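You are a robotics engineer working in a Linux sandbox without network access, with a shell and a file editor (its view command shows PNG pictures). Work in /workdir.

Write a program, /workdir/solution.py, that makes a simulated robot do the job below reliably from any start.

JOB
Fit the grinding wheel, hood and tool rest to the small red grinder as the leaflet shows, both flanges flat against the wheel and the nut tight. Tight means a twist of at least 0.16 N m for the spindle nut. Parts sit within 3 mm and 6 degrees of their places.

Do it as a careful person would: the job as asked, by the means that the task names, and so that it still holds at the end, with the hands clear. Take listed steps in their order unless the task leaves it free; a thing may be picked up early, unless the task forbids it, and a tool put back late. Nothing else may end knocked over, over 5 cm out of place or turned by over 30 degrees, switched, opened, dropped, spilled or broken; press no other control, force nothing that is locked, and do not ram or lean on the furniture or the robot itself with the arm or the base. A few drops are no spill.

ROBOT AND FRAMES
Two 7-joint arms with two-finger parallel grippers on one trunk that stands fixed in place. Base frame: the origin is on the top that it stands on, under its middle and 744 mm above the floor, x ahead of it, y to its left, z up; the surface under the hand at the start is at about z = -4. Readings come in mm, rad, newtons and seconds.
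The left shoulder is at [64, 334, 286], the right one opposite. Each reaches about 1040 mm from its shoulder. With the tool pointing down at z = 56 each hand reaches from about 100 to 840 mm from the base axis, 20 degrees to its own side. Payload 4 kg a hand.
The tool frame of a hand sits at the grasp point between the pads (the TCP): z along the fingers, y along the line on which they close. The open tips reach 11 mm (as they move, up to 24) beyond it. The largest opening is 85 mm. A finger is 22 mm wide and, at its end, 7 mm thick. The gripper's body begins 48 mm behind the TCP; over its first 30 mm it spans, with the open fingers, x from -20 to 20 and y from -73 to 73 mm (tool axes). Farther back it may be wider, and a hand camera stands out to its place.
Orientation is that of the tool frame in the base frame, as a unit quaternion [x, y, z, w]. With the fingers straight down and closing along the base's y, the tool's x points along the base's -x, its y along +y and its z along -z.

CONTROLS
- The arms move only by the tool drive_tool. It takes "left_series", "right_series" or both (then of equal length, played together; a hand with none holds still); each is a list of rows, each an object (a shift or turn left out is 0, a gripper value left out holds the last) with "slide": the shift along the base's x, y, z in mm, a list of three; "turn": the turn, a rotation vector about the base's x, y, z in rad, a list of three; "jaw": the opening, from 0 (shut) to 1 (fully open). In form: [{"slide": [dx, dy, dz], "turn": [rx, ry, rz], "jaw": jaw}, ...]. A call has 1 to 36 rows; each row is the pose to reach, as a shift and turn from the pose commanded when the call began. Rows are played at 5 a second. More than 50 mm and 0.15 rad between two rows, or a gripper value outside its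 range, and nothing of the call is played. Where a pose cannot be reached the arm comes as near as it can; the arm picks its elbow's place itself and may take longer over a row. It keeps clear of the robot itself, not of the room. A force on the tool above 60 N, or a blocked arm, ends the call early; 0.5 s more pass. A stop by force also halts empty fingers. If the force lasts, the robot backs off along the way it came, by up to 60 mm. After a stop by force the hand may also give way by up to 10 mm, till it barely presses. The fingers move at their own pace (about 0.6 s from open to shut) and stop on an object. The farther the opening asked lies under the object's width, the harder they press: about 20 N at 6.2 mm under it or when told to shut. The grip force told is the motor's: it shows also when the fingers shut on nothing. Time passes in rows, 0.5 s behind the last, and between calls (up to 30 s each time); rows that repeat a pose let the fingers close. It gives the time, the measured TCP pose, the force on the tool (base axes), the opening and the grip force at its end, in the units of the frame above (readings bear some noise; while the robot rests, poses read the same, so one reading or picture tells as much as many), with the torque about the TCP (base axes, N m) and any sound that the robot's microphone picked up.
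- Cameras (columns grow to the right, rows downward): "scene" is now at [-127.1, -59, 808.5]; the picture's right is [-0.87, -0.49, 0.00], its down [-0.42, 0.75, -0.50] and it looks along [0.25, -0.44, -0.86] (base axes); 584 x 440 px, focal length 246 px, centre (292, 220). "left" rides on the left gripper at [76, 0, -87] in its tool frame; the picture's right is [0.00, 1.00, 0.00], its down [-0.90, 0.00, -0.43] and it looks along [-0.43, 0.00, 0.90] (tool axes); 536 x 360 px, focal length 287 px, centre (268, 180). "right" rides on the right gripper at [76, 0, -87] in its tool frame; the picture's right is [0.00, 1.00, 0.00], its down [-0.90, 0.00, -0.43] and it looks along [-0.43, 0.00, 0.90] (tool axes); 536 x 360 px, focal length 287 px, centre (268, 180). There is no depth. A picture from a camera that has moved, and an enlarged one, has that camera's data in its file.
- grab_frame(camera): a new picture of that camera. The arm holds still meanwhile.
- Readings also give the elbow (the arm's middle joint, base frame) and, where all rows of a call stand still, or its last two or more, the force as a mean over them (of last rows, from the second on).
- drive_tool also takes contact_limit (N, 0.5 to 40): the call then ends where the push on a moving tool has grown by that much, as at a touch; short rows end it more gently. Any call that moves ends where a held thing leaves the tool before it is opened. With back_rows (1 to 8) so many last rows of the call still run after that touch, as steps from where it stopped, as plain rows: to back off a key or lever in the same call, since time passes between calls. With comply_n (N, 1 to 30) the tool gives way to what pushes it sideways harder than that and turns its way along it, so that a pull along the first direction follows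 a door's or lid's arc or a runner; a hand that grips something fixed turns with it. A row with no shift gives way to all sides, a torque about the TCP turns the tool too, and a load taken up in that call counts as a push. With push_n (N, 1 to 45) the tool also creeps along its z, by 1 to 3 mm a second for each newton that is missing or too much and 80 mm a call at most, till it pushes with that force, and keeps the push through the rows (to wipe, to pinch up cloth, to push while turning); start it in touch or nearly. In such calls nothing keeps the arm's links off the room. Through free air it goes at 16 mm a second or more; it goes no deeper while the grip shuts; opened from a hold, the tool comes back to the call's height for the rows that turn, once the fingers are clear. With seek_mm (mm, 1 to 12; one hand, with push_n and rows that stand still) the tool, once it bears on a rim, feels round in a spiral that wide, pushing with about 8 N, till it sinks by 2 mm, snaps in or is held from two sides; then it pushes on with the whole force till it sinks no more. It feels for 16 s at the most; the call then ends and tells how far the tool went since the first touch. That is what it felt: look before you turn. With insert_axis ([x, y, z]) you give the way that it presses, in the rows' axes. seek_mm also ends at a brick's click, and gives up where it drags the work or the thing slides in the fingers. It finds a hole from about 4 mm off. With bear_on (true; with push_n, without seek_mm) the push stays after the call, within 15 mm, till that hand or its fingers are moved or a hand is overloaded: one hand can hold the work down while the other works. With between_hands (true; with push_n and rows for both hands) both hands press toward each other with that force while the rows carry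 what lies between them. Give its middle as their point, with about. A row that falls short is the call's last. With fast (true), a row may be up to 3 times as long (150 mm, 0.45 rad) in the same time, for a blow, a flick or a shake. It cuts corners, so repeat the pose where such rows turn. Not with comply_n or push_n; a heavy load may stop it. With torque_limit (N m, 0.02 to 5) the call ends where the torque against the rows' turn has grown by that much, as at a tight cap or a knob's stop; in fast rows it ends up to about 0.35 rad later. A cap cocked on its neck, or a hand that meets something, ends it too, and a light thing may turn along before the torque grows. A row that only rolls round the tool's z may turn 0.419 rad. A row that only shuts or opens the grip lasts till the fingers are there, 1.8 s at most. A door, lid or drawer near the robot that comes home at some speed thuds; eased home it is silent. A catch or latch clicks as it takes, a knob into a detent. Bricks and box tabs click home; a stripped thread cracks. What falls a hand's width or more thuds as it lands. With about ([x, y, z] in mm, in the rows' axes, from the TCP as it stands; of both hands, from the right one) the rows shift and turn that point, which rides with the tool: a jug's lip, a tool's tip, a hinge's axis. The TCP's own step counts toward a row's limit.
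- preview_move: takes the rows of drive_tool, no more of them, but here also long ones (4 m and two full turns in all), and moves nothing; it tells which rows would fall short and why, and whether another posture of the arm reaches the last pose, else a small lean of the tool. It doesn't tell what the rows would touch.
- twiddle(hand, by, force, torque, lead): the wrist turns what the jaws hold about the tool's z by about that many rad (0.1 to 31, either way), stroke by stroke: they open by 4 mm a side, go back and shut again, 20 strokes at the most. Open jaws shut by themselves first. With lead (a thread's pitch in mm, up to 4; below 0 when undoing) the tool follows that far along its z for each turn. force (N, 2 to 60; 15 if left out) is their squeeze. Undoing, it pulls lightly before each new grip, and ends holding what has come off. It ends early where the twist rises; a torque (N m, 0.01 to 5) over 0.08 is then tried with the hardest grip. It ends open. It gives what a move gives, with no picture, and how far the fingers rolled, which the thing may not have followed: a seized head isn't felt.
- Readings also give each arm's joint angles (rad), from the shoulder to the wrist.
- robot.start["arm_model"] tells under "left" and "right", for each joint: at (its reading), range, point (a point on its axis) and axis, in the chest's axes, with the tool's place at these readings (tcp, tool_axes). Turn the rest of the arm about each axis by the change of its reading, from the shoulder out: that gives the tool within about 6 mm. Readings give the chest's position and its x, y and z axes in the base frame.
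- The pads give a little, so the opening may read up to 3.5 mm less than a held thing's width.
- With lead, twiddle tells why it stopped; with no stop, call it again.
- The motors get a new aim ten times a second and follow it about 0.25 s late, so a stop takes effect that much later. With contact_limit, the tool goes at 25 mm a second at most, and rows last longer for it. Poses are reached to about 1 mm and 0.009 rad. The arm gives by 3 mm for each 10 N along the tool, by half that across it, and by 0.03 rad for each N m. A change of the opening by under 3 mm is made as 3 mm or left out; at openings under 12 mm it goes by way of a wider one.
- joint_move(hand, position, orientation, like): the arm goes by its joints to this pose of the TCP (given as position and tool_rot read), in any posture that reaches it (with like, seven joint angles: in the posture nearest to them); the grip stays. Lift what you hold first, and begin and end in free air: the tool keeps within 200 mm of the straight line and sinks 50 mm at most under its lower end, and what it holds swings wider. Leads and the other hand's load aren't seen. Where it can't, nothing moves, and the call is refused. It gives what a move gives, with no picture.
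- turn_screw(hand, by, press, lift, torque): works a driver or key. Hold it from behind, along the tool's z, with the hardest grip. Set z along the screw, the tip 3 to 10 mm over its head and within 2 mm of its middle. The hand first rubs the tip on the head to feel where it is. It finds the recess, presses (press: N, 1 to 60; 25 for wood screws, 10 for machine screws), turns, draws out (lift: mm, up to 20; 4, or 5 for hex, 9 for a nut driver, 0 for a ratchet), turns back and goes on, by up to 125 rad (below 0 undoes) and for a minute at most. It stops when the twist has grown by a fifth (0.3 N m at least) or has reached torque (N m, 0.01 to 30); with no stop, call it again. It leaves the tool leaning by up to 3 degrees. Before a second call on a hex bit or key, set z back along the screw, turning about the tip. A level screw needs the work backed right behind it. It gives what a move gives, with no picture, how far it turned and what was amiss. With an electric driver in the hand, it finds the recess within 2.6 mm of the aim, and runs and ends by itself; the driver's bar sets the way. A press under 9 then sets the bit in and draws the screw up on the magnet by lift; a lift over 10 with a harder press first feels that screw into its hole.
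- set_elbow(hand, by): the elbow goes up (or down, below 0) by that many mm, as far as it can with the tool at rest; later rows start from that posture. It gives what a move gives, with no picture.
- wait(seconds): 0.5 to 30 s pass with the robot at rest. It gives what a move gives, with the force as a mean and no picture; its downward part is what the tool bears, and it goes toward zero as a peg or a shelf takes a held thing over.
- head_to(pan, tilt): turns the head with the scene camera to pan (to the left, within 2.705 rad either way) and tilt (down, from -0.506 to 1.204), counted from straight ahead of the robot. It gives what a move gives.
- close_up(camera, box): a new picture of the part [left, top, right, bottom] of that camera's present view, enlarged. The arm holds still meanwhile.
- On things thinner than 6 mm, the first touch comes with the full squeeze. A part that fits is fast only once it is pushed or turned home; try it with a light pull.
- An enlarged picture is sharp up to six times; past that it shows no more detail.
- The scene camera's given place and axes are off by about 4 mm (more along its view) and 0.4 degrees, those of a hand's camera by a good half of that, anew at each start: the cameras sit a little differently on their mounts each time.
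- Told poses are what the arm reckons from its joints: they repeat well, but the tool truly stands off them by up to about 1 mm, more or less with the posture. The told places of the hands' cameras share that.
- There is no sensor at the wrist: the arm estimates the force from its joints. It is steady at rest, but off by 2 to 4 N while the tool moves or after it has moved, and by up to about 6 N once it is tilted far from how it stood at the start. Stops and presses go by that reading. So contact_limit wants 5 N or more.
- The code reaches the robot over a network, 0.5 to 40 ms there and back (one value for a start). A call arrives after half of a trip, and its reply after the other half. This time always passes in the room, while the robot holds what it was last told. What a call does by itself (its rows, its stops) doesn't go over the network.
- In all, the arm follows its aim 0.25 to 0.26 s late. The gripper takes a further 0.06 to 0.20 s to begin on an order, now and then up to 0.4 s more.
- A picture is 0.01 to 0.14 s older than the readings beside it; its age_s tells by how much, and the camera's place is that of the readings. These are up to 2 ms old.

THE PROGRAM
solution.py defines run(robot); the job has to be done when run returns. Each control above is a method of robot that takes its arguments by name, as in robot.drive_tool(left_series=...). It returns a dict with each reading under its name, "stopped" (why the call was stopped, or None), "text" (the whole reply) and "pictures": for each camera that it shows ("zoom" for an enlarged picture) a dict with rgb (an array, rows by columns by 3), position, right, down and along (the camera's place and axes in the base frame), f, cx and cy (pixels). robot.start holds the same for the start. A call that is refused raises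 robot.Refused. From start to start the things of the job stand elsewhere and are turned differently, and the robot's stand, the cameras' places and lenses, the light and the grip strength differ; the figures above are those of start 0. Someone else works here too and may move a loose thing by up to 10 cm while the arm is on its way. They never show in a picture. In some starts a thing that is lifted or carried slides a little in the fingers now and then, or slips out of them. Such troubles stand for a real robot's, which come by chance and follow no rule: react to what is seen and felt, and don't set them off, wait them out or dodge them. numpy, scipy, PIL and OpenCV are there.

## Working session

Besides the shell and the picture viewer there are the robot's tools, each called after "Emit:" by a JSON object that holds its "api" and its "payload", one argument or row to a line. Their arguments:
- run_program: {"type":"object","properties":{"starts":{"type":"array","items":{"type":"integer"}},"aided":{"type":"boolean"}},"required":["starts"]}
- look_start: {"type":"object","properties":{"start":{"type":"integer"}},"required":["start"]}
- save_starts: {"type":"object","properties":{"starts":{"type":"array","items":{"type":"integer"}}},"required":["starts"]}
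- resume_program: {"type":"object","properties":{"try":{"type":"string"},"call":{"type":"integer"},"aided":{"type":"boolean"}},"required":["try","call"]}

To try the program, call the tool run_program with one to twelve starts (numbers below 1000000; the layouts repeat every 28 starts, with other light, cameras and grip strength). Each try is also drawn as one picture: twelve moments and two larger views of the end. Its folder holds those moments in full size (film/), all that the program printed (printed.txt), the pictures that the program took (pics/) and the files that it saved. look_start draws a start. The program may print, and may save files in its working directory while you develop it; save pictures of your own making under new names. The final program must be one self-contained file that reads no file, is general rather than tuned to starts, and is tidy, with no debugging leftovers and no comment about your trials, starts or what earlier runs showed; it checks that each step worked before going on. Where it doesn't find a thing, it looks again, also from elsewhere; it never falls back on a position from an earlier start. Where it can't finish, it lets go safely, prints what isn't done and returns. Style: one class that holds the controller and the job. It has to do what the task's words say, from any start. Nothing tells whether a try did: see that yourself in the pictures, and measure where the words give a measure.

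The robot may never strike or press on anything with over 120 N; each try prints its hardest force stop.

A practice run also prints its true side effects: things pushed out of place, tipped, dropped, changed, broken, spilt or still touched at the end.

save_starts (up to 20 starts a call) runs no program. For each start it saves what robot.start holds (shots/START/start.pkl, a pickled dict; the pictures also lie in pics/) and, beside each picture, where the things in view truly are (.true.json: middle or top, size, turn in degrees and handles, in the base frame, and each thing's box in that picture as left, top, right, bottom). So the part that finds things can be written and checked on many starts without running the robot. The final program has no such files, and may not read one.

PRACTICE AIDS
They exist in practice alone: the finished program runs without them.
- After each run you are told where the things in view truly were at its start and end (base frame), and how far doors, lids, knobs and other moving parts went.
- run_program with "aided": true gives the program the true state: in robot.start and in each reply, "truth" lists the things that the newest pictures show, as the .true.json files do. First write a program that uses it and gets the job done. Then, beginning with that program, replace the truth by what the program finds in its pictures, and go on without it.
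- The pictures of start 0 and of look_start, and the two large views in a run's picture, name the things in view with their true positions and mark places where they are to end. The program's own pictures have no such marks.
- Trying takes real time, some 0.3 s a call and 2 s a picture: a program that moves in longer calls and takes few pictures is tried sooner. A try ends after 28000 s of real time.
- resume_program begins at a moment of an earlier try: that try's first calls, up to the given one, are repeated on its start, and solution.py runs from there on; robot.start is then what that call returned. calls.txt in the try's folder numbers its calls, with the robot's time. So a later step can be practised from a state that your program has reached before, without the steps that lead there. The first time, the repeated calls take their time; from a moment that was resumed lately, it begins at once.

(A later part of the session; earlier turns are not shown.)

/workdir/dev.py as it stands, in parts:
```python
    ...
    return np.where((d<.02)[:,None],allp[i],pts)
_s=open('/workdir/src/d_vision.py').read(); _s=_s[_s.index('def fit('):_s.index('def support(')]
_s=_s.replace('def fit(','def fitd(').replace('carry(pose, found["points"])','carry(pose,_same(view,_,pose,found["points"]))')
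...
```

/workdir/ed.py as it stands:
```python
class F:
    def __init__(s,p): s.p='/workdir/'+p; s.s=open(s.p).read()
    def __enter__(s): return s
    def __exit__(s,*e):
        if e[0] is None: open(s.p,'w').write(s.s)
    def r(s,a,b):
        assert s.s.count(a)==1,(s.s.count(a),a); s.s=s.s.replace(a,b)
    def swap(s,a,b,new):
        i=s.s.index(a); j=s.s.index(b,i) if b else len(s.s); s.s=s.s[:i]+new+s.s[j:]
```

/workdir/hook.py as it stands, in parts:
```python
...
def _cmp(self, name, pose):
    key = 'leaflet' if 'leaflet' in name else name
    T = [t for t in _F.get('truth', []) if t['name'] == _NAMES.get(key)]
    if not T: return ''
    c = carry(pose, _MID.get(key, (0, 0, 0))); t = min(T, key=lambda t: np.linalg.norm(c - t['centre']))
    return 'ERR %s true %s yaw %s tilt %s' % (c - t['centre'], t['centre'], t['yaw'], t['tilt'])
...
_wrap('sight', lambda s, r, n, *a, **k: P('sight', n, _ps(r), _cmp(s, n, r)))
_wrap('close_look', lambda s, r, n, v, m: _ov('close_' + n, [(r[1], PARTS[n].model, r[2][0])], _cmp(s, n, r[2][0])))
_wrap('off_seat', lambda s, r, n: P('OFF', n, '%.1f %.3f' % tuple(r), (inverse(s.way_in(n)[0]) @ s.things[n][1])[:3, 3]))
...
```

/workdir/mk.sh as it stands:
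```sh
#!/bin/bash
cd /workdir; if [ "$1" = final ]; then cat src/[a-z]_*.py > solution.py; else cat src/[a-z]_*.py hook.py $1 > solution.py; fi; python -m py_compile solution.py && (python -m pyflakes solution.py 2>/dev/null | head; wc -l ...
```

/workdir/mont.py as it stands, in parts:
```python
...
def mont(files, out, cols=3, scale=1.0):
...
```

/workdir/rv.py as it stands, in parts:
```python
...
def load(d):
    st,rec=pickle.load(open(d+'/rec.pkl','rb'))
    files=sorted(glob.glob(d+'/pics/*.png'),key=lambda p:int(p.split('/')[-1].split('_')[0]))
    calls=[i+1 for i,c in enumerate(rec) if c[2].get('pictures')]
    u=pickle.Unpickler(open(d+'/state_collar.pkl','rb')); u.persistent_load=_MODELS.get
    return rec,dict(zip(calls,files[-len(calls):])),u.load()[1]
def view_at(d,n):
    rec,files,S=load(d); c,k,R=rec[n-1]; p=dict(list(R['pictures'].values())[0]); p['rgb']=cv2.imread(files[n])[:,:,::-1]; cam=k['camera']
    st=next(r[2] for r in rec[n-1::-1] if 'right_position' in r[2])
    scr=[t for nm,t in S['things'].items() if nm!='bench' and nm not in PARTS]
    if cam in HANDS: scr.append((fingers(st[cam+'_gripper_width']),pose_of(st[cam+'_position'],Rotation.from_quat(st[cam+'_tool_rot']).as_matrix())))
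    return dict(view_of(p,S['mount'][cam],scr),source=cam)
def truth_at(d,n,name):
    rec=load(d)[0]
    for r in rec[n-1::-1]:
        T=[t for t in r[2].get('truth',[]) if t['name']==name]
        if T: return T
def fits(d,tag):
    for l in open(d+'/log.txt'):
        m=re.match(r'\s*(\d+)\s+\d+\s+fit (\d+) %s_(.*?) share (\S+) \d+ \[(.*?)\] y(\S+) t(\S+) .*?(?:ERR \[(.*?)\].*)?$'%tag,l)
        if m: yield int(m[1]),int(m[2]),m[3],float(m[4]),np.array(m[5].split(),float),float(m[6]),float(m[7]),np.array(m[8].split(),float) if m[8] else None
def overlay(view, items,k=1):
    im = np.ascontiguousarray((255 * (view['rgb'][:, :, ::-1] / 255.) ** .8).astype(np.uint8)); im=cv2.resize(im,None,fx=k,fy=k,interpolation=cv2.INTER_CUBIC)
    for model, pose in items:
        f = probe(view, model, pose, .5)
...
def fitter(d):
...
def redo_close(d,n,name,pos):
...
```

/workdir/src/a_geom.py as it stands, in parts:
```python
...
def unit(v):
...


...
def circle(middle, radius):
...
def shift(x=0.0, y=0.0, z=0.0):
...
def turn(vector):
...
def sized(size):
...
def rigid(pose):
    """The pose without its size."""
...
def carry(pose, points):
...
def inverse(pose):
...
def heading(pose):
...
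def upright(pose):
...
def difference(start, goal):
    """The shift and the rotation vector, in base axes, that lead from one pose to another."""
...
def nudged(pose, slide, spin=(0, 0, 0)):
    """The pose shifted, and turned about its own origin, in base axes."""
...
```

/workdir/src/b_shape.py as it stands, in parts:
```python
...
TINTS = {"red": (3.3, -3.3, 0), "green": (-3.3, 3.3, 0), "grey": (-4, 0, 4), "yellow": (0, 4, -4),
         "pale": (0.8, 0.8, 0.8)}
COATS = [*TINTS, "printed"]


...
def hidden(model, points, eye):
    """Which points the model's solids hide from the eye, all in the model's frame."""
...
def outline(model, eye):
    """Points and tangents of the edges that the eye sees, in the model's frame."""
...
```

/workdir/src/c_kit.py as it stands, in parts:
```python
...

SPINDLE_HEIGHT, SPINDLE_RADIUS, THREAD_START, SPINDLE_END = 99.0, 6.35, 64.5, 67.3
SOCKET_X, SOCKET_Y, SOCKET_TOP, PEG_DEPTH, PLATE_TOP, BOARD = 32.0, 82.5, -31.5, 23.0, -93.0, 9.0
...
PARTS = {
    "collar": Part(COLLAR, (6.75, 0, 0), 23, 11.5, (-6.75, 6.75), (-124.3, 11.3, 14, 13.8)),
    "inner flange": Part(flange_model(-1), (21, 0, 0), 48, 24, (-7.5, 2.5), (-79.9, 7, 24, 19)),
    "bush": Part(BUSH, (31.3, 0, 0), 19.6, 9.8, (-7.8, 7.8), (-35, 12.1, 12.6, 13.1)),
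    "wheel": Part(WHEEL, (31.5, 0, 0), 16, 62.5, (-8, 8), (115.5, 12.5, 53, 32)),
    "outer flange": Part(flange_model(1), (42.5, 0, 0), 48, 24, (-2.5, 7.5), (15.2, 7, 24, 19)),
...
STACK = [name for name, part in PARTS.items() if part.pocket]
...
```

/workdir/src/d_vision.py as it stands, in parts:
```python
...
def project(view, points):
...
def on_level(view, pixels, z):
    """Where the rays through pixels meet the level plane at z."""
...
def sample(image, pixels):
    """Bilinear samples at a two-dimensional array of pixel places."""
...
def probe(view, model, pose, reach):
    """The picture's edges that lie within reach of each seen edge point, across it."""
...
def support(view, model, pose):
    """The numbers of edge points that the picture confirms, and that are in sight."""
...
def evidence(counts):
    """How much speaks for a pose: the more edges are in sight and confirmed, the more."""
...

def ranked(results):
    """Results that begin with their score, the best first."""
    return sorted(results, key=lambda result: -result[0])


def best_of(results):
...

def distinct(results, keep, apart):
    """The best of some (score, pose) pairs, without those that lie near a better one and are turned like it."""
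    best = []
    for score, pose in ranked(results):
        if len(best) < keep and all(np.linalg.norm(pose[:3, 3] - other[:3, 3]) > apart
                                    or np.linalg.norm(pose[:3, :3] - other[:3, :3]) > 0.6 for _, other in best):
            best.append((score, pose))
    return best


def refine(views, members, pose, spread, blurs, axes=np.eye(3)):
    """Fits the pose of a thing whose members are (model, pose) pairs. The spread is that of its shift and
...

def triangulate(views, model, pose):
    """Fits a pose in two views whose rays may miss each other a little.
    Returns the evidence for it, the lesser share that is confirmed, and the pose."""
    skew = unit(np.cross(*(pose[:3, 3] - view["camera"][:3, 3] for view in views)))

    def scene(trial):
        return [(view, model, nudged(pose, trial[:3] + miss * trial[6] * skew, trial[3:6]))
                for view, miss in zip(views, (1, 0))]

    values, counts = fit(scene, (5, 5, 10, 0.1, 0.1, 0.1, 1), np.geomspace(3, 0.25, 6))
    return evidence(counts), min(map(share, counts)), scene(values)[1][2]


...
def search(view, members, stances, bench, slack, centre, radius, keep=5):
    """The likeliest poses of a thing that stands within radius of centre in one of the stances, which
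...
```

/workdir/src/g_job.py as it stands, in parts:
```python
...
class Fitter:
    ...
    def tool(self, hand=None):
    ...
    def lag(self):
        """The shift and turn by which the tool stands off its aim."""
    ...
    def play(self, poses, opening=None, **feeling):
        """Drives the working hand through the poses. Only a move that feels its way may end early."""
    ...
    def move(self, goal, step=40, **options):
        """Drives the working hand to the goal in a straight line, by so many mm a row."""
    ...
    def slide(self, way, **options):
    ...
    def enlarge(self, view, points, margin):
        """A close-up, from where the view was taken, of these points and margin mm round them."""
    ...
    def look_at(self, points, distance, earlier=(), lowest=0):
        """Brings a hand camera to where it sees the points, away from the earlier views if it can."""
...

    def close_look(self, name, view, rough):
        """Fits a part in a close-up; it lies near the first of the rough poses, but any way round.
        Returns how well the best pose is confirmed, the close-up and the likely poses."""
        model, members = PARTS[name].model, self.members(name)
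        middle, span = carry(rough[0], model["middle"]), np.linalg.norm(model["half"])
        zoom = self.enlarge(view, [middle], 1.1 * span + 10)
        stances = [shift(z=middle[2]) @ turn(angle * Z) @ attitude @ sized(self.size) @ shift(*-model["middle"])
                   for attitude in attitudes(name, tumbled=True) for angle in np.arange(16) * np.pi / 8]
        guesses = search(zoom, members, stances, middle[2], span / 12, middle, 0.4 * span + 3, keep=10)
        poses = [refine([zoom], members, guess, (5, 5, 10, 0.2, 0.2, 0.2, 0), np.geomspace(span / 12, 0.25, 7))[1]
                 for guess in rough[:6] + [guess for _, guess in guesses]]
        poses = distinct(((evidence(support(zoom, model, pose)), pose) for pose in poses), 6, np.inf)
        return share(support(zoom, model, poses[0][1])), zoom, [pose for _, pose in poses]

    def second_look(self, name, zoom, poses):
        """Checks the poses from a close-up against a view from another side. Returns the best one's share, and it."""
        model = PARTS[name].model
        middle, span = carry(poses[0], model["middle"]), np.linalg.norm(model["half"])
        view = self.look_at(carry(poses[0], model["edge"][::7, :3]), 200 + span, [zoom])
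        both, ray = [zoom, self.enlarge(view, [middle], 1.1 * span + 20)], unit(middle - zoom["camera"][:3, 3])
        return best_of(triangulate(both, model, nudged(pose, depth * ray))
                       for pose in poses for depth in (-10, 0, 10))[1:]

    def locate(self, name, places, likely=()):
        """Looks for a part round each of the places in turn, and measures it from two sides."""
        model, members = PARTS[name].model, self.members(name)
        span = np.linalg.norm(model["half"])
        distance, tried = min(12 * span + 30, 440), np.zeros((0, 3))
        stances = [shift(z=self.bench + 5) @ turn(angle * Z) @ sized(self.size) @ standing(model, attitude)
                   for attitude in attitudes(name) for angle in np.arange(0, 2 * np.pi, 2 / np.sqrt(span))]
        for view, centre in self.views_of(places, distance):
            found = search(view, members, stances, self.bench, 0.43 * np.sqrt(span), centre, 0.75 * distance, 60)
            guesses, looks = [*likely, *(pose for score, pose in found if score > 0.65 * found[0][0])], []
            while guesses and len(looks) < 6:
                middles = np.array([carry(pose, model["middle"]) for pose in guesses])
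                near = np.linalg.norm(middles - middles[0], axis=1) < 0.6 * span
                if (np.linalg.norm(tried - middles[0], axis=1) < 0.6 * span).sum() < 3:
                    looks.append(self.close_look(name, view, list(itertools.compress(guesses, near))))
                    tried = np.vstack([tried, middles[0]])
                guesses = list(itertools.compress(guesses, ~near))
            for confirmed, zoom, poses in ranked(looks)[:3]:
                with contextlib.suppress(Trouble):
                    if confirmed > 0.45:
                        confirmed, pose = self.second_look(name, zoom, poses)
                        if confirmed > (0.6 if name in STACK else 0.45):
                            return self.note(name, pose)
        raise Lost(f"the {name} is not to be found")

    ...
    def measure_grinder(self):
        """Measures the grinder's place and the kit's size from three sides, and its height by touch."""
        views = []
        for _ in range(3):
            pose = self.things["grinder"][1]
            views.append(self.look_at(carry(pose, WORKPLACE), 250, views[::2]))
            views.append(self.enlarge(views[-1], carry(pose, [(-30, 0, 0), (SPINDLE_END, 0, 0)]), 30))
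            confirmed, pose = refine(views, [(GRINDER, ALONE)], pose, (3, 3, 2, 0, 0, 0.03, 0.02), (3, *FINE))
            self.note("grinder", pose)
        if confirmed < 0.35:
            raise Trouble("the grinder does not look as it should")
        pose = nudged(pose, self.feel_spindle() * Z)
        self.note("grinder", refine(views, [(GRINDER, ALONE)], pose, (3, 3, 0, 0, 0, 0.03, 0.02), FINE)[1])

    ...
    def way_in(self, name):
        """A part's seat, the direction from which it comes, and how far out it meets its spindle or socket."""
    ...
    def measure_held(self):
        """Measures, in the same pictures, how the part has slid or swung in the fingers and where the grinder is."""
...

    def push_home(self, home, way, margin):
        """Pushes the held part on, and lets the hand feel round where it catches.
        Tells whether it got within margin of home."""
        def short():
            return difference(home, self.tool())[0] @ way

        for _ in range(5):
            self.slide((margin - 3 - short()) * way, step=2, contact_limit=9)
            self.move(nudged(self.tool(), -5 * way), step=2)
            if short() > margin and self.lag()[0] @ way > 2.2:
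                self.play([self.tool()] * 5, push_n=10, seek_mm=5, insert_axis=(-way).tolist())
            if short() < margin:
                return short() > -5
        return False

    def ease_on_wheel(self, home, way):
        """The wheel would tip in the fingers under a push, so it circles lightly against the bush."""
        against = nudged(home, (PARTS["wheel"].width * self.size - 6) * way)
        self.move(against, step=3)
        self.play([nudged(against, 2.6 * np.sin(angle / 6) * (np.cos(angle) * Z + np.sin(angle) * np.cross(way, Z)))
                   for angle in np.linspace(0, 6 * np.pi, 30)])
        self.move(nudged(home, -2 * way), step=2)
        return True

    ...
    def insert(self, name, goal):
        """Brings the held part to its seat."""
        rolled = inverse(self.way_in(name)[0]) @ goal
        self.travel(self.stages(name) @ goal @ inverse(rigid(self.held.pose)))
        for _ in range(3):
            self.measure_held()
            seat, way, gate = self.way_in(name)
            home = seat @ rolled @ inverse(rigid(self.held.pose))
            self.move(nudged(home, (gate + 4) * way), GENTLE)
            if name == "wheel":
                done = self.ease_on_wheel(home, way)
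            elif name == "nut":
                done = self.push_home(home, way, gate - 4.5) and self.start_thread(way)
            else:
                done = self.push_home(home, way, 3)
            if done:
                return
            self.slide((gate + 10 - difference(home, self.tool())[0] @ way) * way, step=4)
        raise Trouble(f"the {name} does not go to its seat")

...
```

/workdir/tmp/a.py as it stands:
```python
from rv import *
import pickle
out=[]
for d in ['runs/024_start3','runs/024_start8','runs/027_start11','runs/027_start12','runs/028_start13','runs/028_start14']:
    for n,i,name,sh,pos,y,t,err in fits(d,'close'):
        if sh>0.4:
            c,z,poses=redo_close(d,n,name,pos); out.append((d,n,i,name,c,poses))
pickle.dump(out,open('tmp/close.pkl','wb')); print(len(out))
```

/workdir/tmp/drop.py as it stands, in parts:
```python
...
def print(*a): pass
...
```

View /workdir/tmp/m.png

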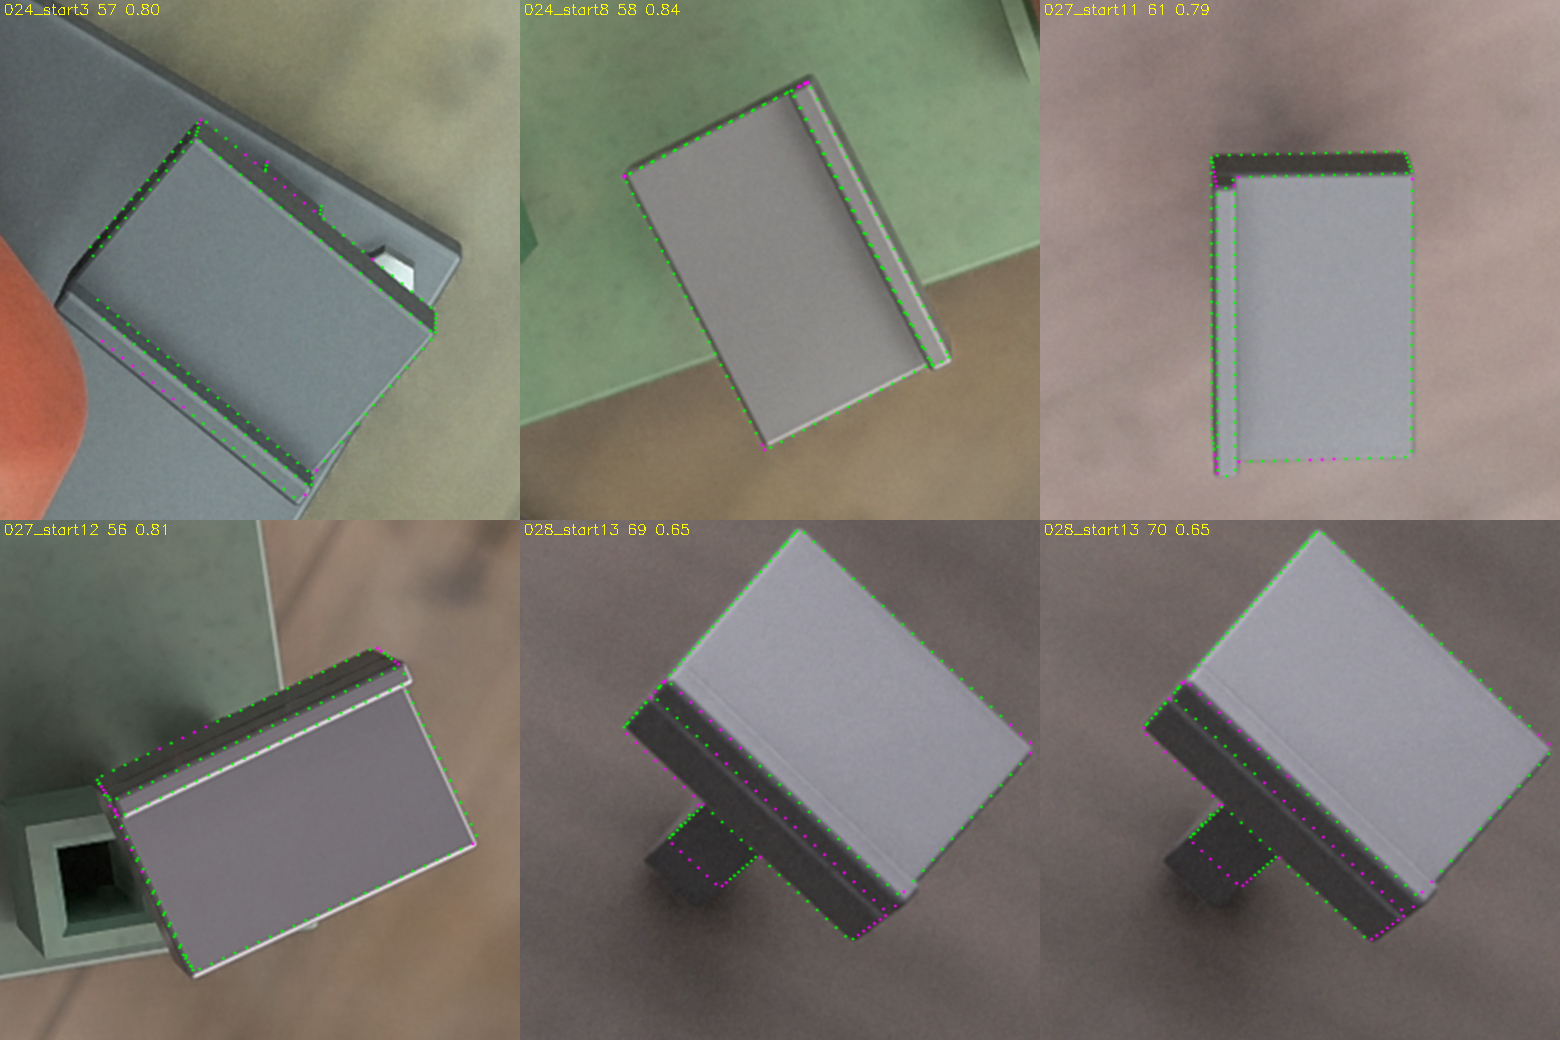

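```bash
cd /workdir && for d in runs/02[0-8]*; do awk -v d=${d:5} '/ held /{p=$4} /since the first touch/{match($0,/touch: \[[^]]*\]/); printf "%s %s %s; ", d,p,substr($0,RSTART+7,RLENGTH-7)}' $d/log.txt; done; echo; cat > tmp/c.py <<'E'
from rv import *
def closure(view, model, pose,tol=.8,w0=0.3):
    found = probe(view, model, pose, 1.5)
    if not found: return 0,0
    back=inverse(pose); eye=carry(back,view['camera'][:3,3])
    side=0.8*found['normals']@(back@view['camera'])[:3,:2].T
    cover=[hidden(model,eye+2*(found['points']+s*side-eye),eye) for s in(-1,1)]
    sil=cover[0]!=cover[1]
    w=(found['weights']*(np.abs(found['offsets'])<max(1.5,tol*found['zoom']))).max(1)
    total=len(outline(model,eye)[0])
    return (w[sil]>w0).sum()/(sil.sum()+2), len(sil)/total
def hue(view,model,pose):
    p=carry(pose,model['paint'][:,:3]); t=np.median(sample(view['tone'],project(view,p)[None])[0],0); return t[0]-t[2],2*t[1]-t[0]-t[2]
R=[]
for d,n,i,name,c,poses,ok in pickle.load(open('tmp/close2.pkl','rb')):
    z=view_at(d,n); m=PARTS[name].model; R.append((name,ok,c,*closure(z,m,poses[0]),*hue(z,m,poses[0]),d[5:],n))
for name in PARTS:
    for ok in (1,0):
        S=sorted([r for r in R if r[0]==name and r[1]==ok],key=lambda r:r[3] if ok else -r[3])
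        if S: print(name,ok,len(S),' | '.join('%.2f c%.2f v%.1f h%.1f,%.1f'%r[2:7] for r in S[:6]))
E
python - < tmp/c.py
```

```text
023_start8 drive_tool [3.1, 65.7, 0.1]; 023_start8 drive_tool [4.7, 50.4, -1.3]; 023_start8 drive_tool [5.7, 41.9, 2.3]; 023_start8 drive_tool [2.5, 31.7, 1.5]; 023_start8 drive_tool [0.1, 12.9, 3.0]; 024_start3 drive_tool [0.2, 0.1, -0.2]; 024_start3 inner [0.2, 0.4, 0.2]; 024_start3 inner [-0.3, 0.6, -0.2]; 024_start3 inner [-0.6, 0.7, -0.2]; 024_start3 drive_tool [0.2, 0.0, -0.4]; 024_start3 drive_tool [-0.1, 1.8, -0.1]; 024_start3 drive_tool [0.0, 0.3, 0.0]; 024_start3 drive_tool [3.5, 0.1, -9.0]; 024_start3 hood [0.2, 0.6, -0.9]; 024_start3 drive_tool [-1.3, -0.9, -16.4]; 024_start3 drive_tool [0.8, -1.8, -4.4]; 024_start8 drive_tool [0.8, 0.3, -0.1]; 024_start8 inner [-0.7, 0.9, 0.4]; 024_start8 drive_tool [0.6, 0.2, -0.1]; 024_start8 drive_tool [0.0, 1.3, 0.4]; 024_start8 nut [-0.4, 1.2, 0.1]; 024_start8 drive_tool [1.8, -0.1, -7.0]; 024_start8 tool [1.0, 2.3, 0.0]; 027_start11 drive_tool [7.7, 72.1, 6.8]; 028_start13 drive_tool [40.9, 6.0, -13.7]; 028_start14 nut [0.7, 0.2, -0.4]; 028_start14 drive_tool [0.2, 0.1, -0.1]; 
collar 1 2 0.83 c0.98 v0.9 h0.0,0.0 | 0.82 c0.98 v1.0 h0.0,-0.1
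collar 0 31 0.91 c0.96 v0.7 h0.0,0.0 | 0.91 c0.95 v0.7 h0.1,0.0 | 0.78 c0.93 v0.8 h-0.0,-0.0 | 0.54 c0.91 v0.9 h-0.0,1.0 | 0.87 c0.90 v0.7 h0.1,0.0 | 0.55 c0.87 v0.9 h0.0,0.0
inner flange 1 7 0.60 c0.86 v1.0 h0.5,0.2 | 0.56 c0.94 v1.0 h0.4,0.1 | 0.74 c0.96 v0.8 h0.6,0.1 | 0.63 c0.96 v0.9 h0.7,0.2 | 0.79 c0.97 v0.9 h0.4,0.4 | 0.82 c0.97 v0.9 h0.4,0.4
inner flange 0 2 0.59 c0.76 v1.0 h0.6,0.2 | 0.60 c0.66 v1.0 h0.2,-0.0
bush 1 1 0.80 c0.98 v1.0 h-0.1,0.7
wheel 1 1 0.95 c0.97 v1.0 h0.1,-0.0
wheel 0 1 0.53 c0.68 v1.0 h0.1,-0.0
outer flange 1 4 0.68 c0.93 v1.0 h0.6,0.3 | 0.69 c0.94 v1.0 h0.6,0.3 | 0.61 c0.94 v1.0 h0.6,0.3 | 0.70 c0.94 v1.0 h0.6,0.3
outer flange 0 2 0.81 c0.98 v1.0 h0.5,0.5 | 0.66 c0.81 v0.8 h0.2,0.0
nut 1 1 0.79 c0.96 v0.9 h0.1,-0.0
nut 0 41 0.90 c0.96 v0.7 h0.5,-0.5 | 0.59 c0.93 v0.4 h0.0,-0.1 | 0.75 c0.92 v0.8 h0.0,-0.0 | 0.83 c0.92 v0.9 h-0.0,-0.1 | 0.42 c0.90 v1.0 h0.0,-0.1 | 0.66 c0.87 v1.0 h0.1,-0.0
hood 1 10 0.65 c0.74 v1.0 h0.7,0.0 | 0.84 c0.93 v0.9 h0.7,0.1 | 0.85 c0.95 v0.9 h0.6,0.0 | 0.85 c0.95 v0.9 h0.6,0.0 | 0.87 c0.95 v0.9 h0.6,-0.1 | 0.88 c0.96 v0.9 h0.7,0.1
hood 0 1 0.55 c0.63 v1.0 h0.2,0.3
tool rest 1 13 0.48 c0.71 v1.0 h-0.1,0.0 | 0.75 c0.92 v1.0 h-0.1,0.0 | 0.84 c0.93 v1.0 h0.0,-0.0 | 0.65 c0.94 v1.0 h-0.0,-0.1 | 0.65 c0.94 v1.0 h-0.1,-0.1 | 0.60 c0.94 v1.0 h-0.0,-0.0
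tool rest 0 55 0.59 c0.96 v0.5 h-0.1,0.3 | 0.63 c0.94 v0.8 h-0.1,0.3 | 0.47 c0.87 v0.4 h-0.0,0.2 | 0.45 c0.77 v0.7 h-0.0,0.3 | 0.62 c0.76 v1.0 h-0.1,0.4 | 0.65 c0.75 v1.0 h-0.1,0.3
```

```bash
cd /workdir && cat >> tmp/c.py <<'E'
D={(x[0][5:],x[1]):x for x in pickle.load(open('tmp/close2.pkl','rb'))}
ims=[]
for name,k in(('collar',7),('nut',7),('tool rest',4)):
    for r in sorted([r for r in R if r[0]==name and not r[1]],key=lambda r:-r[3])[:k]:
        d,n,i,name,c,poses,ok=D[r[-2:]]; z=view_at(d,n); im=overlay(z,[(PARTS[name].model,poses[0])],1); u,v=project(z,carry(poses[0],PARTS[name].model['middle']))
        im=cv2.getRectSubPix(im,(260,260),(int(u),int(v))); cv2.putText(im,'%s %d %.2f z%.0f'%(name,n,r[3],poses[0][2,3]),(3,14),0,.5,(0,255,255)); ims.append(im)
mont(ims,'tmp/m.png',6,1)
E
python - < tmp/c.py >/dev/null
```

```text
(no output)
```

View /workdir/tmp/m.png

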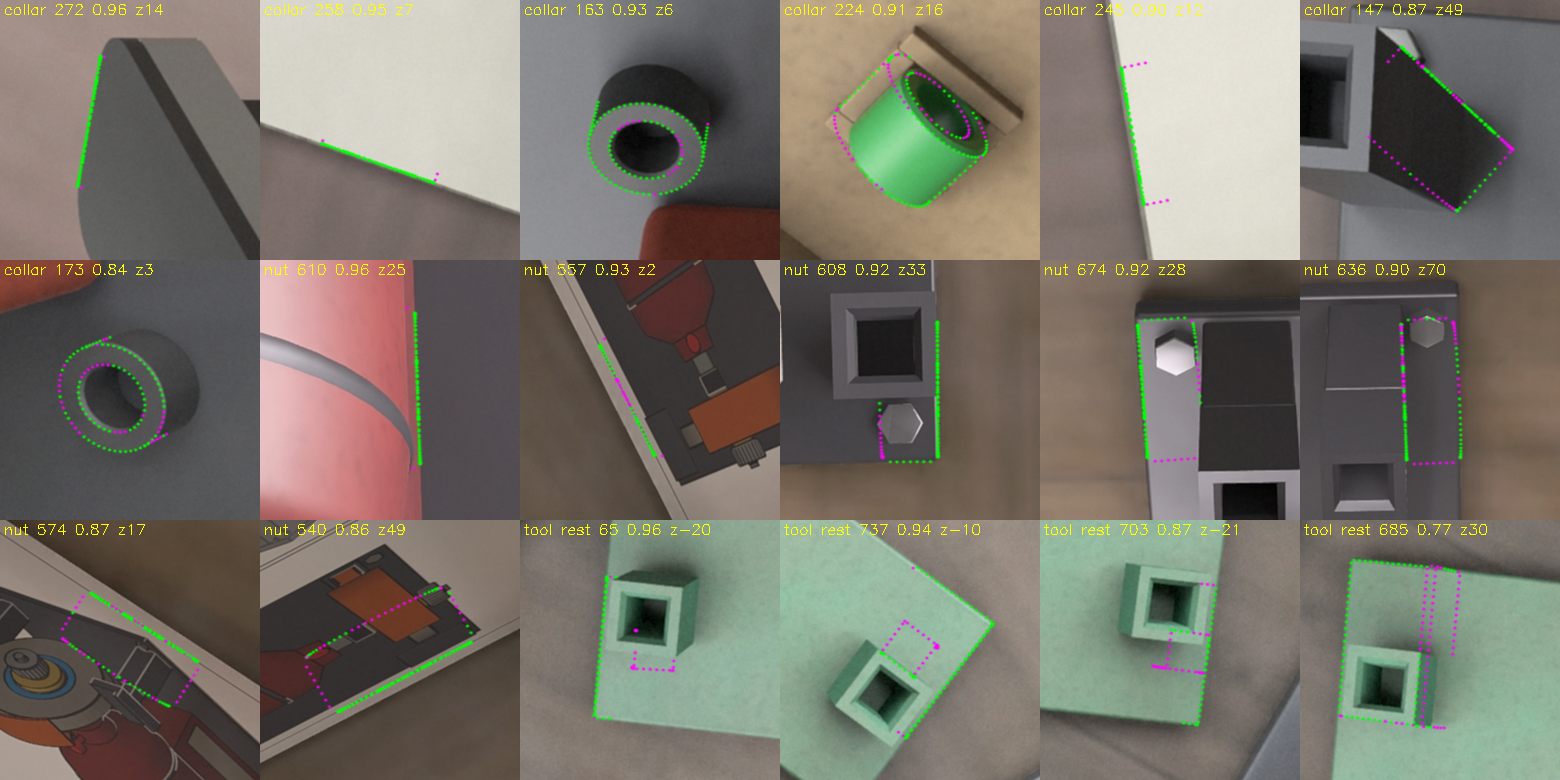

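```bash
cd /workdir && python - <<'E'
from ed import F
with F('src/d_vision.py') as f:
    f.r('''def ranked(results):''','''def resemblance(view, model, pose):
    """How well, from 0 to 1, a picture shows a part's contour all round, and its colour."""
    found = probe(view, model, pose, 1.5)
    if not found:
        return 0
    camera = inverse(pose) @ view["camera"]
    eye, aside = camera[:3, 3], 0.8 * found["normals"] @ camera[:3, :2].T
    contour = np.not_equal(*(hidden(model, 2 * (found["points"] + side) - eye, eye) for side in (aside, -aside)))
    shown = (found["weights"] * (np.abs(found["offsets"]) < max(1.5, 0.8 * found["zoom"]))).max(1) > 0.3
    across, down = (found["pixels"] - found["pixels"].mean(0)).T
    sectors = np.floor(np.arctan2(down, across) * 6 / np.pi)
    shares = [shown[contour & (sectors == sector)].mean() for sector in set(sectors[contour])]
    tone = np.median(sample(view["tone"], project(view, carry(pose, model["paint"][None, :, :3])))[0], 0)
    hue = np.array(HUES[COATS[int(model["paint"][0, 3])]])
    discolour = np.linalg.norm([(1, 0, -1), (-1, 2, -1)] @ tone - hue) / (0.45 + np.linalg.norm(hue))
    return sum(shares) / max(len(shares), 9) * np.exp(-discolour ** 2)


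def ranked(results):''')
    f.r('''    Returns the evidence for it, the lesser share that is confirmed, and the pose."""''','''    Returns the evidence for it, the lesser resemblance, and the pose."""''')
    f.r('''min(map(share, counts)), scene''','''min(resemblance(*entry) for entry in scene(values)), scene''')
with F('src/b_shape.py') as f:
    f.r('''COATS = [*TINTS, "printed"]
''','''HUES = {"red": (0.65, 0), "green": (-0.1, 0.8), "grey": (0, 0), "yellow": (0.55, 0.28), "pale": (0.05, 0)}
COATS = [*TINTS, "printed"]
''')
with F('src/g_job.py') as f:
    f.swap('    def close_look(self', '    def locate(self', '''    def close_look(self, name, view, rough):
        """Fits a part in a close-up; it lies near the first of the rough poses, but any way round.
        Returns the best pose's resemblance, the close-up and the likely poses."""
        model, members = PARTS[name].model, self.members(name)
        middle, span = carry(rough[0], model["middle"]), np.linalg.norm(model["half"])
        zoom = dict(self.enlarge(view, [middle], 1.1 * span + 10), screens=())
        poses = []
        for tumbled in (False, True):
            stances = [shift(z=middle[2]) @ turn(angle * Z) @ attitude @ sized(self.size) @ shift(*-model["middle"])
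                       for attitude in attitudes(name, tumbled) for angle in np.arange(16) * np.pi / 8]
            found = search(zoom, members, stances, middle[2], span / 12, middle, 0.4 * span + 3, keep=8)
            poses += [refine([zoom], members, guess, (5, 5, 10, 0.2 * tumbled, 0.2 * tumbled, 0.2, 0),
                             np.geomspace(span / 12, 0.25, 7))[1] for guess in rough[:3] + [pose for _, pose in found]]
        poses = [pose for _, pose in distinct(((evidence(support(zoom, model, pose)), pose) for pose in poses), 6)]
        return resemblance(zoom, model, poses[0]), zoom, poses

    def second_look(self, name, zoom, poses):
        """Checks the poses from a close-up from another side. Returns the best one's resemblance, and it."""
        model = PARTS[name].model
        middle, span = carry(poses[0], model["middle"]), np.linalg.norm(model["half"])
        view = self.look_at(carry(poses[0], model["edge"][::7, :3]), 200 + span, [zoom])
        both = [zoom, dict(self.enlarge(view, [middle], 1.1 * span + 20), screens=())]
        ray = unit(middle - zoom["camera"][:3, 3])
        best = best_of(triangulate(both, model, nudged(pose, depth * ray)) for pose in poses for depth in (-10, 0, 10))
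        if name == "tool rest" and upright(best[2]):  # it cannot stand with a slight lean
            best = triangulate(both, model, shift(*best[2][:3, 3]) @ turn(heading(best[2]) * Z) @ sized(self.size), 1e-7)
        return best[1:]

''')
    f.r('''                    if confirmed > 0.45:
                        confirmed, pose = self.second_look(name, zoom, poses)
                        if confirmed > (0.6 if name in STACK else 0.45):''','''                    if confirmed > 0.5:
                        confirmed, pose = self.second_look(name, zoom, poses)
                        if confirmed > 0.62:''')
with F('src/d_vision.py') as f:
    f.r('def distinct(results, keep, apart):','def distinct(results, keep, apart=np.inf):')
    f.r('def triangulate(views, model, pose):','def triangulate(views, model, pose, lean=0.1):')
    f.r('(5, 5, 10, 0.1, 0.1, 0.1, 1)','(5, 5, 10, lean, lean, 0.1, 1)')
E
cat > tmp/c.py <<'E'
from rv import *
R=pickle.load(open('tmp/close2.pkl','rb'))
for name in PARTS:
    for ok in (1,0):
        S=sorted([r[4] for r in R if r[3]==name and r[6]==ok],reverse=not ok)
        if S: print(name,ok,len(S),np.round(S[:8],2))
ims=[]
for d,n,i,name,c,poses,ok in sorted([r for r in R if r[6]],key=lambda r:r[4])[:6]+sorted([r for r in R if not r[6]],key=lambda r:-r[4])[:12]:
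    z=view_at(d,n); im=overlay(dict(z,screens=()),[(PARTS[name].model,poses[0])],1); u,v=project(z,carry(poses[0],PARTS[name].model['middle']))
    im=cv2.getRectSubPix(im,(260,260),(int(u),int(v))); cv2.putText(im,'%d %s %d %.2f z%.0f'%(ok,name,n,c,poses[0][2,3]),(3,14),0,.5,(0,255,255)); ims.append(im)
mont(ims,'tmp/m.png',6,1)
E
time python - < tmp/a.py; python - < tmp/b.py; python - < tmp/c.py
```

```text
172
172 39 13
collar 1 2 [0.97 0.99]
collar 0 31 [0.97 0.9  0.79 0.79 0.74 0.71 0.7  0.59]
inner flange 1 7 [0.88 0.89 0.93 0.94 0.96 0.96 0.98]
inner flange 0 2 [0.86 0.18]
bush 1 1 [1.]
wheel 1 1 [0.98]
wheel 0 1 [0.61]
outer flange 1 4 [0.94 0.95 0.95 0.95]
outer flange 0 2 [0.97 0.48]
nut 1 1 [0.97]
nut 0 41 [0.91 0.87 0.79 0.78 0.78 0.76 0.75 0.71]
hood 1 10 [0.82 0.82 0.92 0.94 0.97 0.97 0.97 0.97]
hood 0 1 [0.48]
tool rest 1 13 [0.71 0.82 0.9  0.92 0.92 0.92 0.93 0.96]
tool rest 0 55 [0.63 0.62 0.56 0.56 0.51 0.48 0.47 0.46]
real	2m46.371s
user	2m43.422s
sys	0m3.220s
```

View /workdir/tmp/m.png

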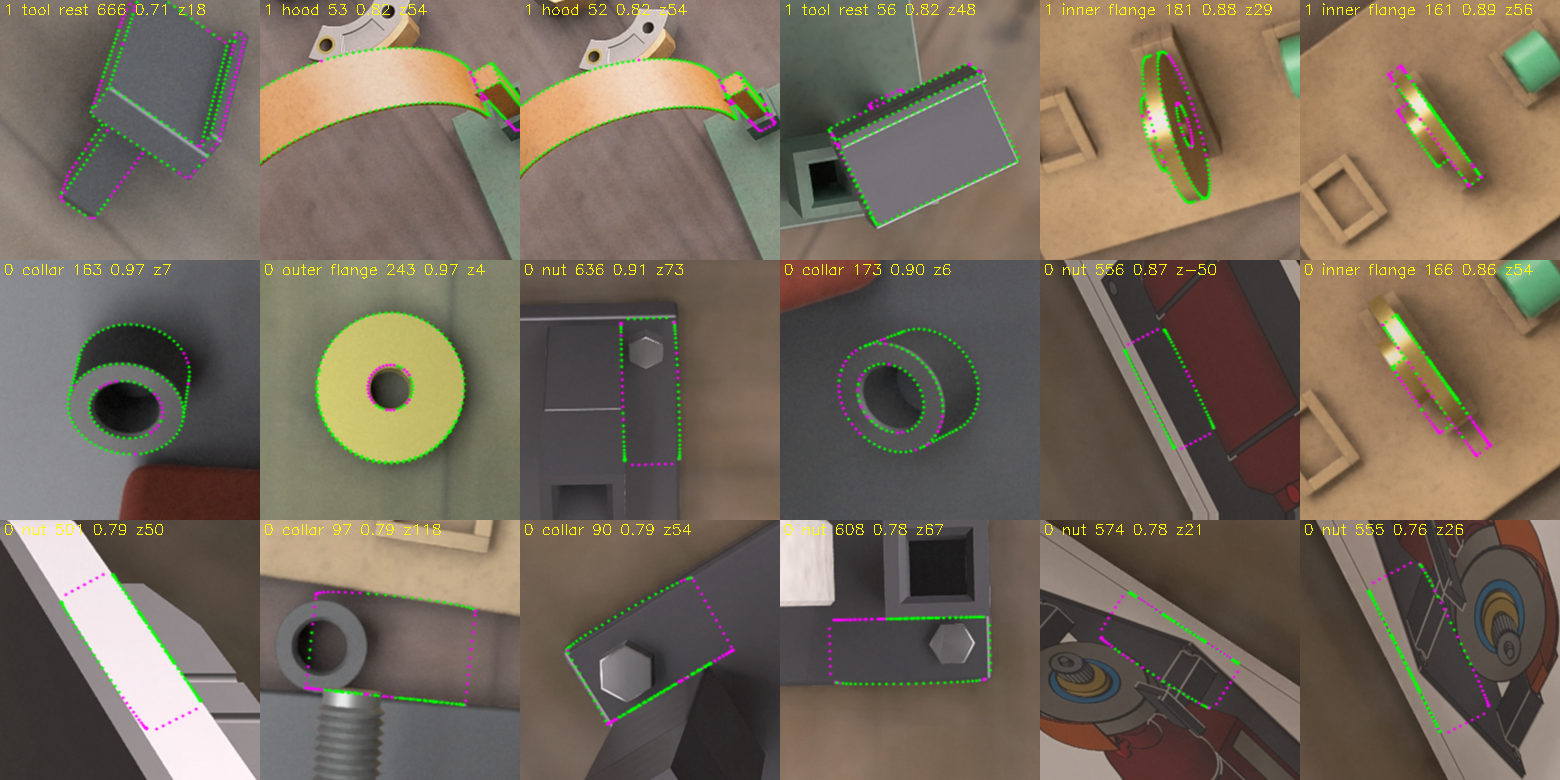

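```bash
cd /workdir && python - <<'E'
from ed import F
with F('src/d_vision.py') as f:
    f.r('''    across, down = (found["pixels"] - found["pixels"].mean(0)).T
    sectors = np.floor(np.arctan2(down, across) * 6 / np.pi)
''','''    spots = np.linalg.svd(found["pixels"] - found["pixels"].mean(0), full_matrices=False)[0]
    sectors = np.floor(np.arctan2(*((spots - spots.min(0)) / np.ptp(spots, axis=0) - 0.5).T) * 8 / np.pi)
''')
    f.r('max(len(shares), 9)','max(len(shares), 13)')
with F('src/g_job.py') as f:
    f.swap('    def second_look(self', '        if name == "tool rest" and upright', '''    def second_look(self, name, zoom, poses):
        """Checks the poses from a close-up from another side. Returns the best one's resemblance, and it."""
        model = PARTS[name].model
        view = self.look_at(carry(poses[0], model["edge"][::7, :3]), 200 + np.linalg.norm(model["half"]), [zoom])
        _, other, more = self.close_look(name, view, poses)
        both, eyes = [zoom, other], np.array([zoom["camera"][:3, 3], other["camera"][:3, 3]])
        rays = np.array([carry(pose, model["middle"]) for pose in (poses[0], more[0])]) - eyes
        crossing = eyes[0] + rays[0] * np.linalg.lstsq(rays.T, eyes[1] - eyes[0], rcond=None)[0][0]
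        moved = [nudged(pose, crossing - carry(pose, model["middle"])) for pose in poses + more]
        best = best_of(triangulate(both, model, pose) for pose in poses[:2] + more[:2] + moved)
''')
    f.r('''self.enlarge(view, [middle], 1.1 * span + 10)''','''self.enlarge(view, [middle], 1.1 * span + 15)''')
    f.r('0.4 * span + 3, keep=8','0.4 * span + 8, keep=8')
    f.r('if confirmed > 0.5:\n                        confirmed, pose = self.second','if confirmed > 0.55:\n                        confirmed, pose = self.second')
    f.r('if confirmed > 0.62:','if confirmed > 0.68:')
E
cat > tmp/d.py <<'E'
from rv import *
import sys
NM={'collar': 'spacer collar', 'inner flange': 'wheel flange', 'outer flange': 'wheel flange', 'bush': 'reducing bush', 'wheel': 'grinding wheel', 'nut': 'spindle nut', 'hood': 'wheel hood', 'tool rest': 'tool rest'}
_MID = {'inner flange': (-2.5, 0, 0), 'outer flange': (2.5, 0, 0), 'hood': (0, 23.3, 9.7), 'tool rest': (0, 0, -24.1)}
res=[]
for d in ['runs/024_start3','runs/024_start8','runs/027_start11','runs/027_start12','runs/028_start13','runs/028_start14']:
    C=list(fits(d,'close'))
    for n,i,name,sh,pos,y,t,err in [*fits(d,'locate'),*fits(d,'second_look')]:
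        z2=view_at(d,n); eye=z2['camera'][:3,3]; ray=unit(on_level(z2,np.array(z2['rgb'].shape[1::-1])/2,0)-eye)
        c=min([c for c in C if n-24<c[0]<n and c[2]==name],key=lambda c:np.linalg.norm(c[4]-pos)+.3*(n-c[0]))
        r1,z,poses=redo_close(d,c[0],name,c[4]); f=fitter(d); f.look_at=lambda *a: z2; f.enlarge=lambda *a: z2
        r2,p=f.second_look(name,z,poses); mid=carry(p,_MID.get(name,(0,0,0))); T=truth_at(d,n,NM[name]); t=min(T,key=lambda t:np.linalg.norm(mid-t['centre']))
        res.append((name,np.linalg.norm(mid-t['centre']),r1,r2,d[5:],n,np.degrees(np.arccos(rigid(p)[2,0 if name in STACK else 2].clip(-1,1))),t['tilt']))
for r in sorted(res):
    if r[1]<25 or r[3]>.55: print('%s e%.1f %.2f %.2f %s %d t%.0f/%d'%r)
print(len(res))
E
time python - < tmp/d.py
```

```text
bush e0.5 1.00 0.72 027_start12 250 t149/29
collar e0.8 0.99 0.99 027_start11 112 t179/0
collar e1.1 0.97 0.97 027_start12 111 t90/90
hood e0.8 0.92 0.92 024_start3 52 t2/2
hood e0.8 0.93 0.94 028_start13 64 t2/2
hood e1.3 0.98 0.92 024_start3 511 t3/3
hood e1.4 0.96 0.81 028_start14 56 t2/2
hood e1.6 0.98 0.93 024_start8 53 t3/3
hood e1.7 0.95 0.93 027_start11 56 t3/3
hood e2.3 0.95 0.96 027_start12 51 t3/3
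hood e3.3 0.96 0.92 024_start3 547 t21/20
inner flange e0.4 0.94 0.96 027_start12 200 t90/90
inner flange e0.6 0.86 0.83 027_start12 176 t90/90
inner flange e1.0 0.90 0.90 027_start12 186 t90/90
inner flange e1.6 0.98 0.91 024_start3 121 t90/90
inner flange e1.7 0.96 0.90 024_start3 152 t90/90
nut e1.7 0.97 0.72 027_start12 475 t79/100
nut e1597.3 0.52 0.60 027_start12 526 t90/90
nut e1719.9 0.74 0.58 027_start12 691 t96/90
outer flange e1.5 0.94 0.85 027_start12 418 t159/159
outer flange e164.3 0.97 0.92 024_start3 248 t180/90
tool rest e0.6 0.88 0.90 027_start12 61 t0/0
tool rest e0.9 0.98 0.97 027_start11 66 t0/0
tool rest e1.0 0.96 0.65 028_start13 491 t0/0
tool rest e1.1 0.90 0.89 028_start14 554 t74/76
tool rest e1.2 0.93 0.82 028_start13 77 t0/0
tool rest e1.2 0.99 0.76 024_start8 63 t0/0
tool rest e1.4 0.98 0.89 028_start14 96 t0/0
tool rest e3.8 0.89 0.74 024_start3 62 t0/0
wheel e5.4 0.99 0.88 027_start12 308 t180/176
wheel e7.8 0.56 0.61 027_start12 365 t97/82
80
real	3m15.280s
user	3m12.673s
sys	0m2.844s
```

```bash
cd /workdir && python - <<'E'
import pickle,glob,numpy as np
o=[]
for d in sorted(glob.glob('runs/0[12]*')):
    try: st,rec=pickle.load(open(d+'/rec.pkl','rb'))
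    except Exception: continue
    T=[t for R in [st]+[r[2] for r in rec[:70]] for t in R.get('truth',[]) if t['name'] in('wheel rack','peg holder','leaflet')]
    N=[t for r in rec for t in r[2].get('truth',[]) if t['name']=='spindle nut']
    if not T or not N or not 80<N[-1]['centre'][2]<120: continue
    b=np.mean(list({t['name']:t['centre'][2]-t['size'][2]/2 for t in T}.values())); k=[t['size'][0]/300 for t in T if t['name']=='wheel rack'][0]
    o.append((N[-1]['centre'][2]-b)/k)
print(np.round(o,1),np.median(o))
E
python - <<'E'
from ed import F
with F('src/g_job.py') as f:
    f.r('if confirmed > 0.68:','if confirmed > 0.63:')
    f.swap('    def push_home(self','    def ease_on_wheel','''    def push_home(self, home, way, margin, guided=np.inf):
        """Pushes the held part on, and lets the hand feel round where it catches within the guided stretch.
        Tells whether it got within margin of home."""
        def short():
            return difference(home, self.tool())[0] @ way

        for _ in range(5):
            self.slide((margin - 3 - short()) * way, step=2, contact_limit=9)
            self.move(nudged(self.tool(), -5 * way), step=2)
            if short() > margin and self.lag()[0] @ way > 2.2:
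                if short() > guided:
                    break
                self.play([self.tool()] * 5, push_n=10, seek_mm=5, insert_axis=(-way).tolist())
            if short() < margin:
                return short() > -5
        return False

''')
    f.r('''        for _ in range(3):
            self.measure_held()
            seat, way, gate = self.way_in(name)
            home = seat @ rolled @ inverse(rigid(self.held.pose))
''','''        for aside in (0, 0, 0) if name in STACK else (0, *circle(0, 3.5)[1::3], *circle(0, 7)[::2]):
            self.measure_held()
            seat, way, gate = self.way_in(name)
            home = nudged(seat, aside) @ rolled @ inverse(rigid(self.held.pose))
''')
    f.r('done = self.push_home(home, way, 3)','done = self.push_home(home, way, 3, np.inf if name in STACK else gate - 3.5)')
with F('hook.py') as f:
    f.r("_cmp(s, n, r[2][0])))","'res %.2f ' % r[0] + _cmp(s, n, r[2][0])))")
E
./mk.sh; grep -h " push " runs/024*/log.txt runs/028*/log.txt | sed 's/  */ /g; s/ERR.*//; s/ push//' | cut -d' ' -f2,4- | tr '\n' ';'
```

```text
[ 99.6 100.3 100.2 100.2 100.3 100.2  99.5  99.7 100.2  99.7  99.5  99.7] 99.91783120345684
1727 solution.py
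85 True [ 0.3 -0.1 0.3] F [ 0.2 1.4 -0.3] ;107 True [ 0.1 -0.1 0.5] F [10.6 -2.6 -4.5] ;138 True [0.5 0. 0.7] F [ 7.3 -1.2 0.7] ;169 True [ 0.4 -0.5 1.1] F [ 5.8 -1. 1.9] ;192 True [0.6 0.2 0.1] F [ 1.6 0.3 -1.2] ;216 True [ 0.4 0.3 -0.4] F [ 5.1 -0.2 -5.5] ;283 True [-1.8 -0.5 0.8] F [ 1.3 1.6 -2.1] ;305 True [10.3 -0.4 0.7] F [ 0.7 0.9 -1.3] ;529 True [ -0.3 5.4 -24.9] F [ 0.2 1.7 -1. ] ;564 True [-0.3 -0.4 -0.8] F [-0.3 2.1 5.9] ;588 True [ 2.1 -1.4 -0.3] F [-5.2 4.9 4.1] ;86 True [-0.5 0.4 0.2] F [ 1.1 -0.8 -0.5] ;108 True [-0.7 -0.9 1.3] F [ 10. 11.8 -13.3] ;131 True [-0.3 0.5 0.2] F [ 1.8 -0.8 -0.4] ;161 True [-1. -0.4 -0.4] F [ 2.5 -0.7 -0.3] ;183 True [-0.2 0.2 0.4] F [ 0.2 -2.1 1. ] ;211 True [ 6.3 -0.3 -0.4] F [11. -1.8 -9. ] ;480 True [0.1 3. 3.3] F [-0.3 2.2 1.3] ;508 True [-2.3 1.2 -1.6] F [11.9 -6.3 10.6] ;101 True [0. 0.1 0.5] F [11.6 -3.6 -2.1] ;124 True [0.6 0.2 0.4] F [13.3 -2.7 -4.1] ;147 True [-0.1 -0.1 0.5] F [10.5 -4.3 -2.1] ;171 True [-0.6 0.2 0.2] F [ 2.6 -0.4 -4.5] ;194 True [ 0.1 -0.3 0.3] F [ 8. -1.3 -2.1] ;217 True [11.3 -0.1 0.1] F [ 8.4 -3.3 -4.8] ;445 True [0.4 1.2 0.3] F [-1.6 -0.8 10.7] ;514 True [-0.2 -0.2 0.3] F [ 2.6 -0.4 6.6] ;119 True [-0.8 0.3 -0.7] F [ 6.6 -0.5 -2.5] ;142 True [ 0.1 0.4 -0.1] F [11.6 -0.5 -4.7] ;167 True [ 0.5 -0.2 0.3] F [11.1 -1.1 -1. ] ;196 True [-0.1 -0.1 -0.3] F [ 4.9 1.2 -1.7] ;219 True [-0.3 0.1 0.1] F [13.3 1. 2.3] ;246 True [12.1 1. -0.4] F [ 1.7 -0. 0.2] ;514 True [ 0. -0.3 0.6] F [-0.2 -0.7 16.3] ;
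```

```bash
cd /workdir && sed -i 's/SPINDLE_END = 99.0, 6.35/SPINDLE_END = 100.0, 6.35/' src/c_kit.py && ./mk.sh && cat > sm.sh <<'E'
#!/bin/bash
# sm.sh RUN : one-line summaries
for d in runs/$(printf %03d $1)_*; do echo -n "${d:9}: "; awk '/ OFF /{n=$4; if($5!~/^[0-9]/){v=$6;a=$7}else{v=$5;a=$6}; o[n]=v "/" int(a*57.3+.5)} / feel /{f=$4} /REGRASP/{r++} /!!/{t++} / cpu /{c=$4} END{printf "feel %s",f; for(k in o) printf " %s %s",substr(k,1,3),o[k]; print " regr",r+0,"tr",t+0,"cpu",c}' $d/log.txt; grep TWISTS $d/log.txt | awk '{printf "   n%d",NF-3; for(i=NF-9;i<=NF;i++) printf " %s",$i; print ""}'; done
E
chmod +x sm.sh; ./sm.sh 28
```

```text
1727 solution.py
start13: feel -1.1 inn 0.8/0 nut 0.7/0 whe 0.5/0 bus 0.7/0 hoo 1.3/3 out 0.3/0 too 2.0/5 col 0.4/1 regr 0 tr 2 cpu 68
   n45 9:6 9:41 4:72 5:12 6:0 3:10 4:77 5:26 6:2 7:30
start14: feel -0.5 inn 0.7/0 nut 0.3/0 whe 0.9/0 bus 0.5/1 hoo 2.1/2 out 0.2/0 col 0.4/0 regr 2 tr 10 cpu 232
   n52 6:4 7:59 9:4 9:10 9:13 3:2 4:35 5:40 6:10 7:23
```

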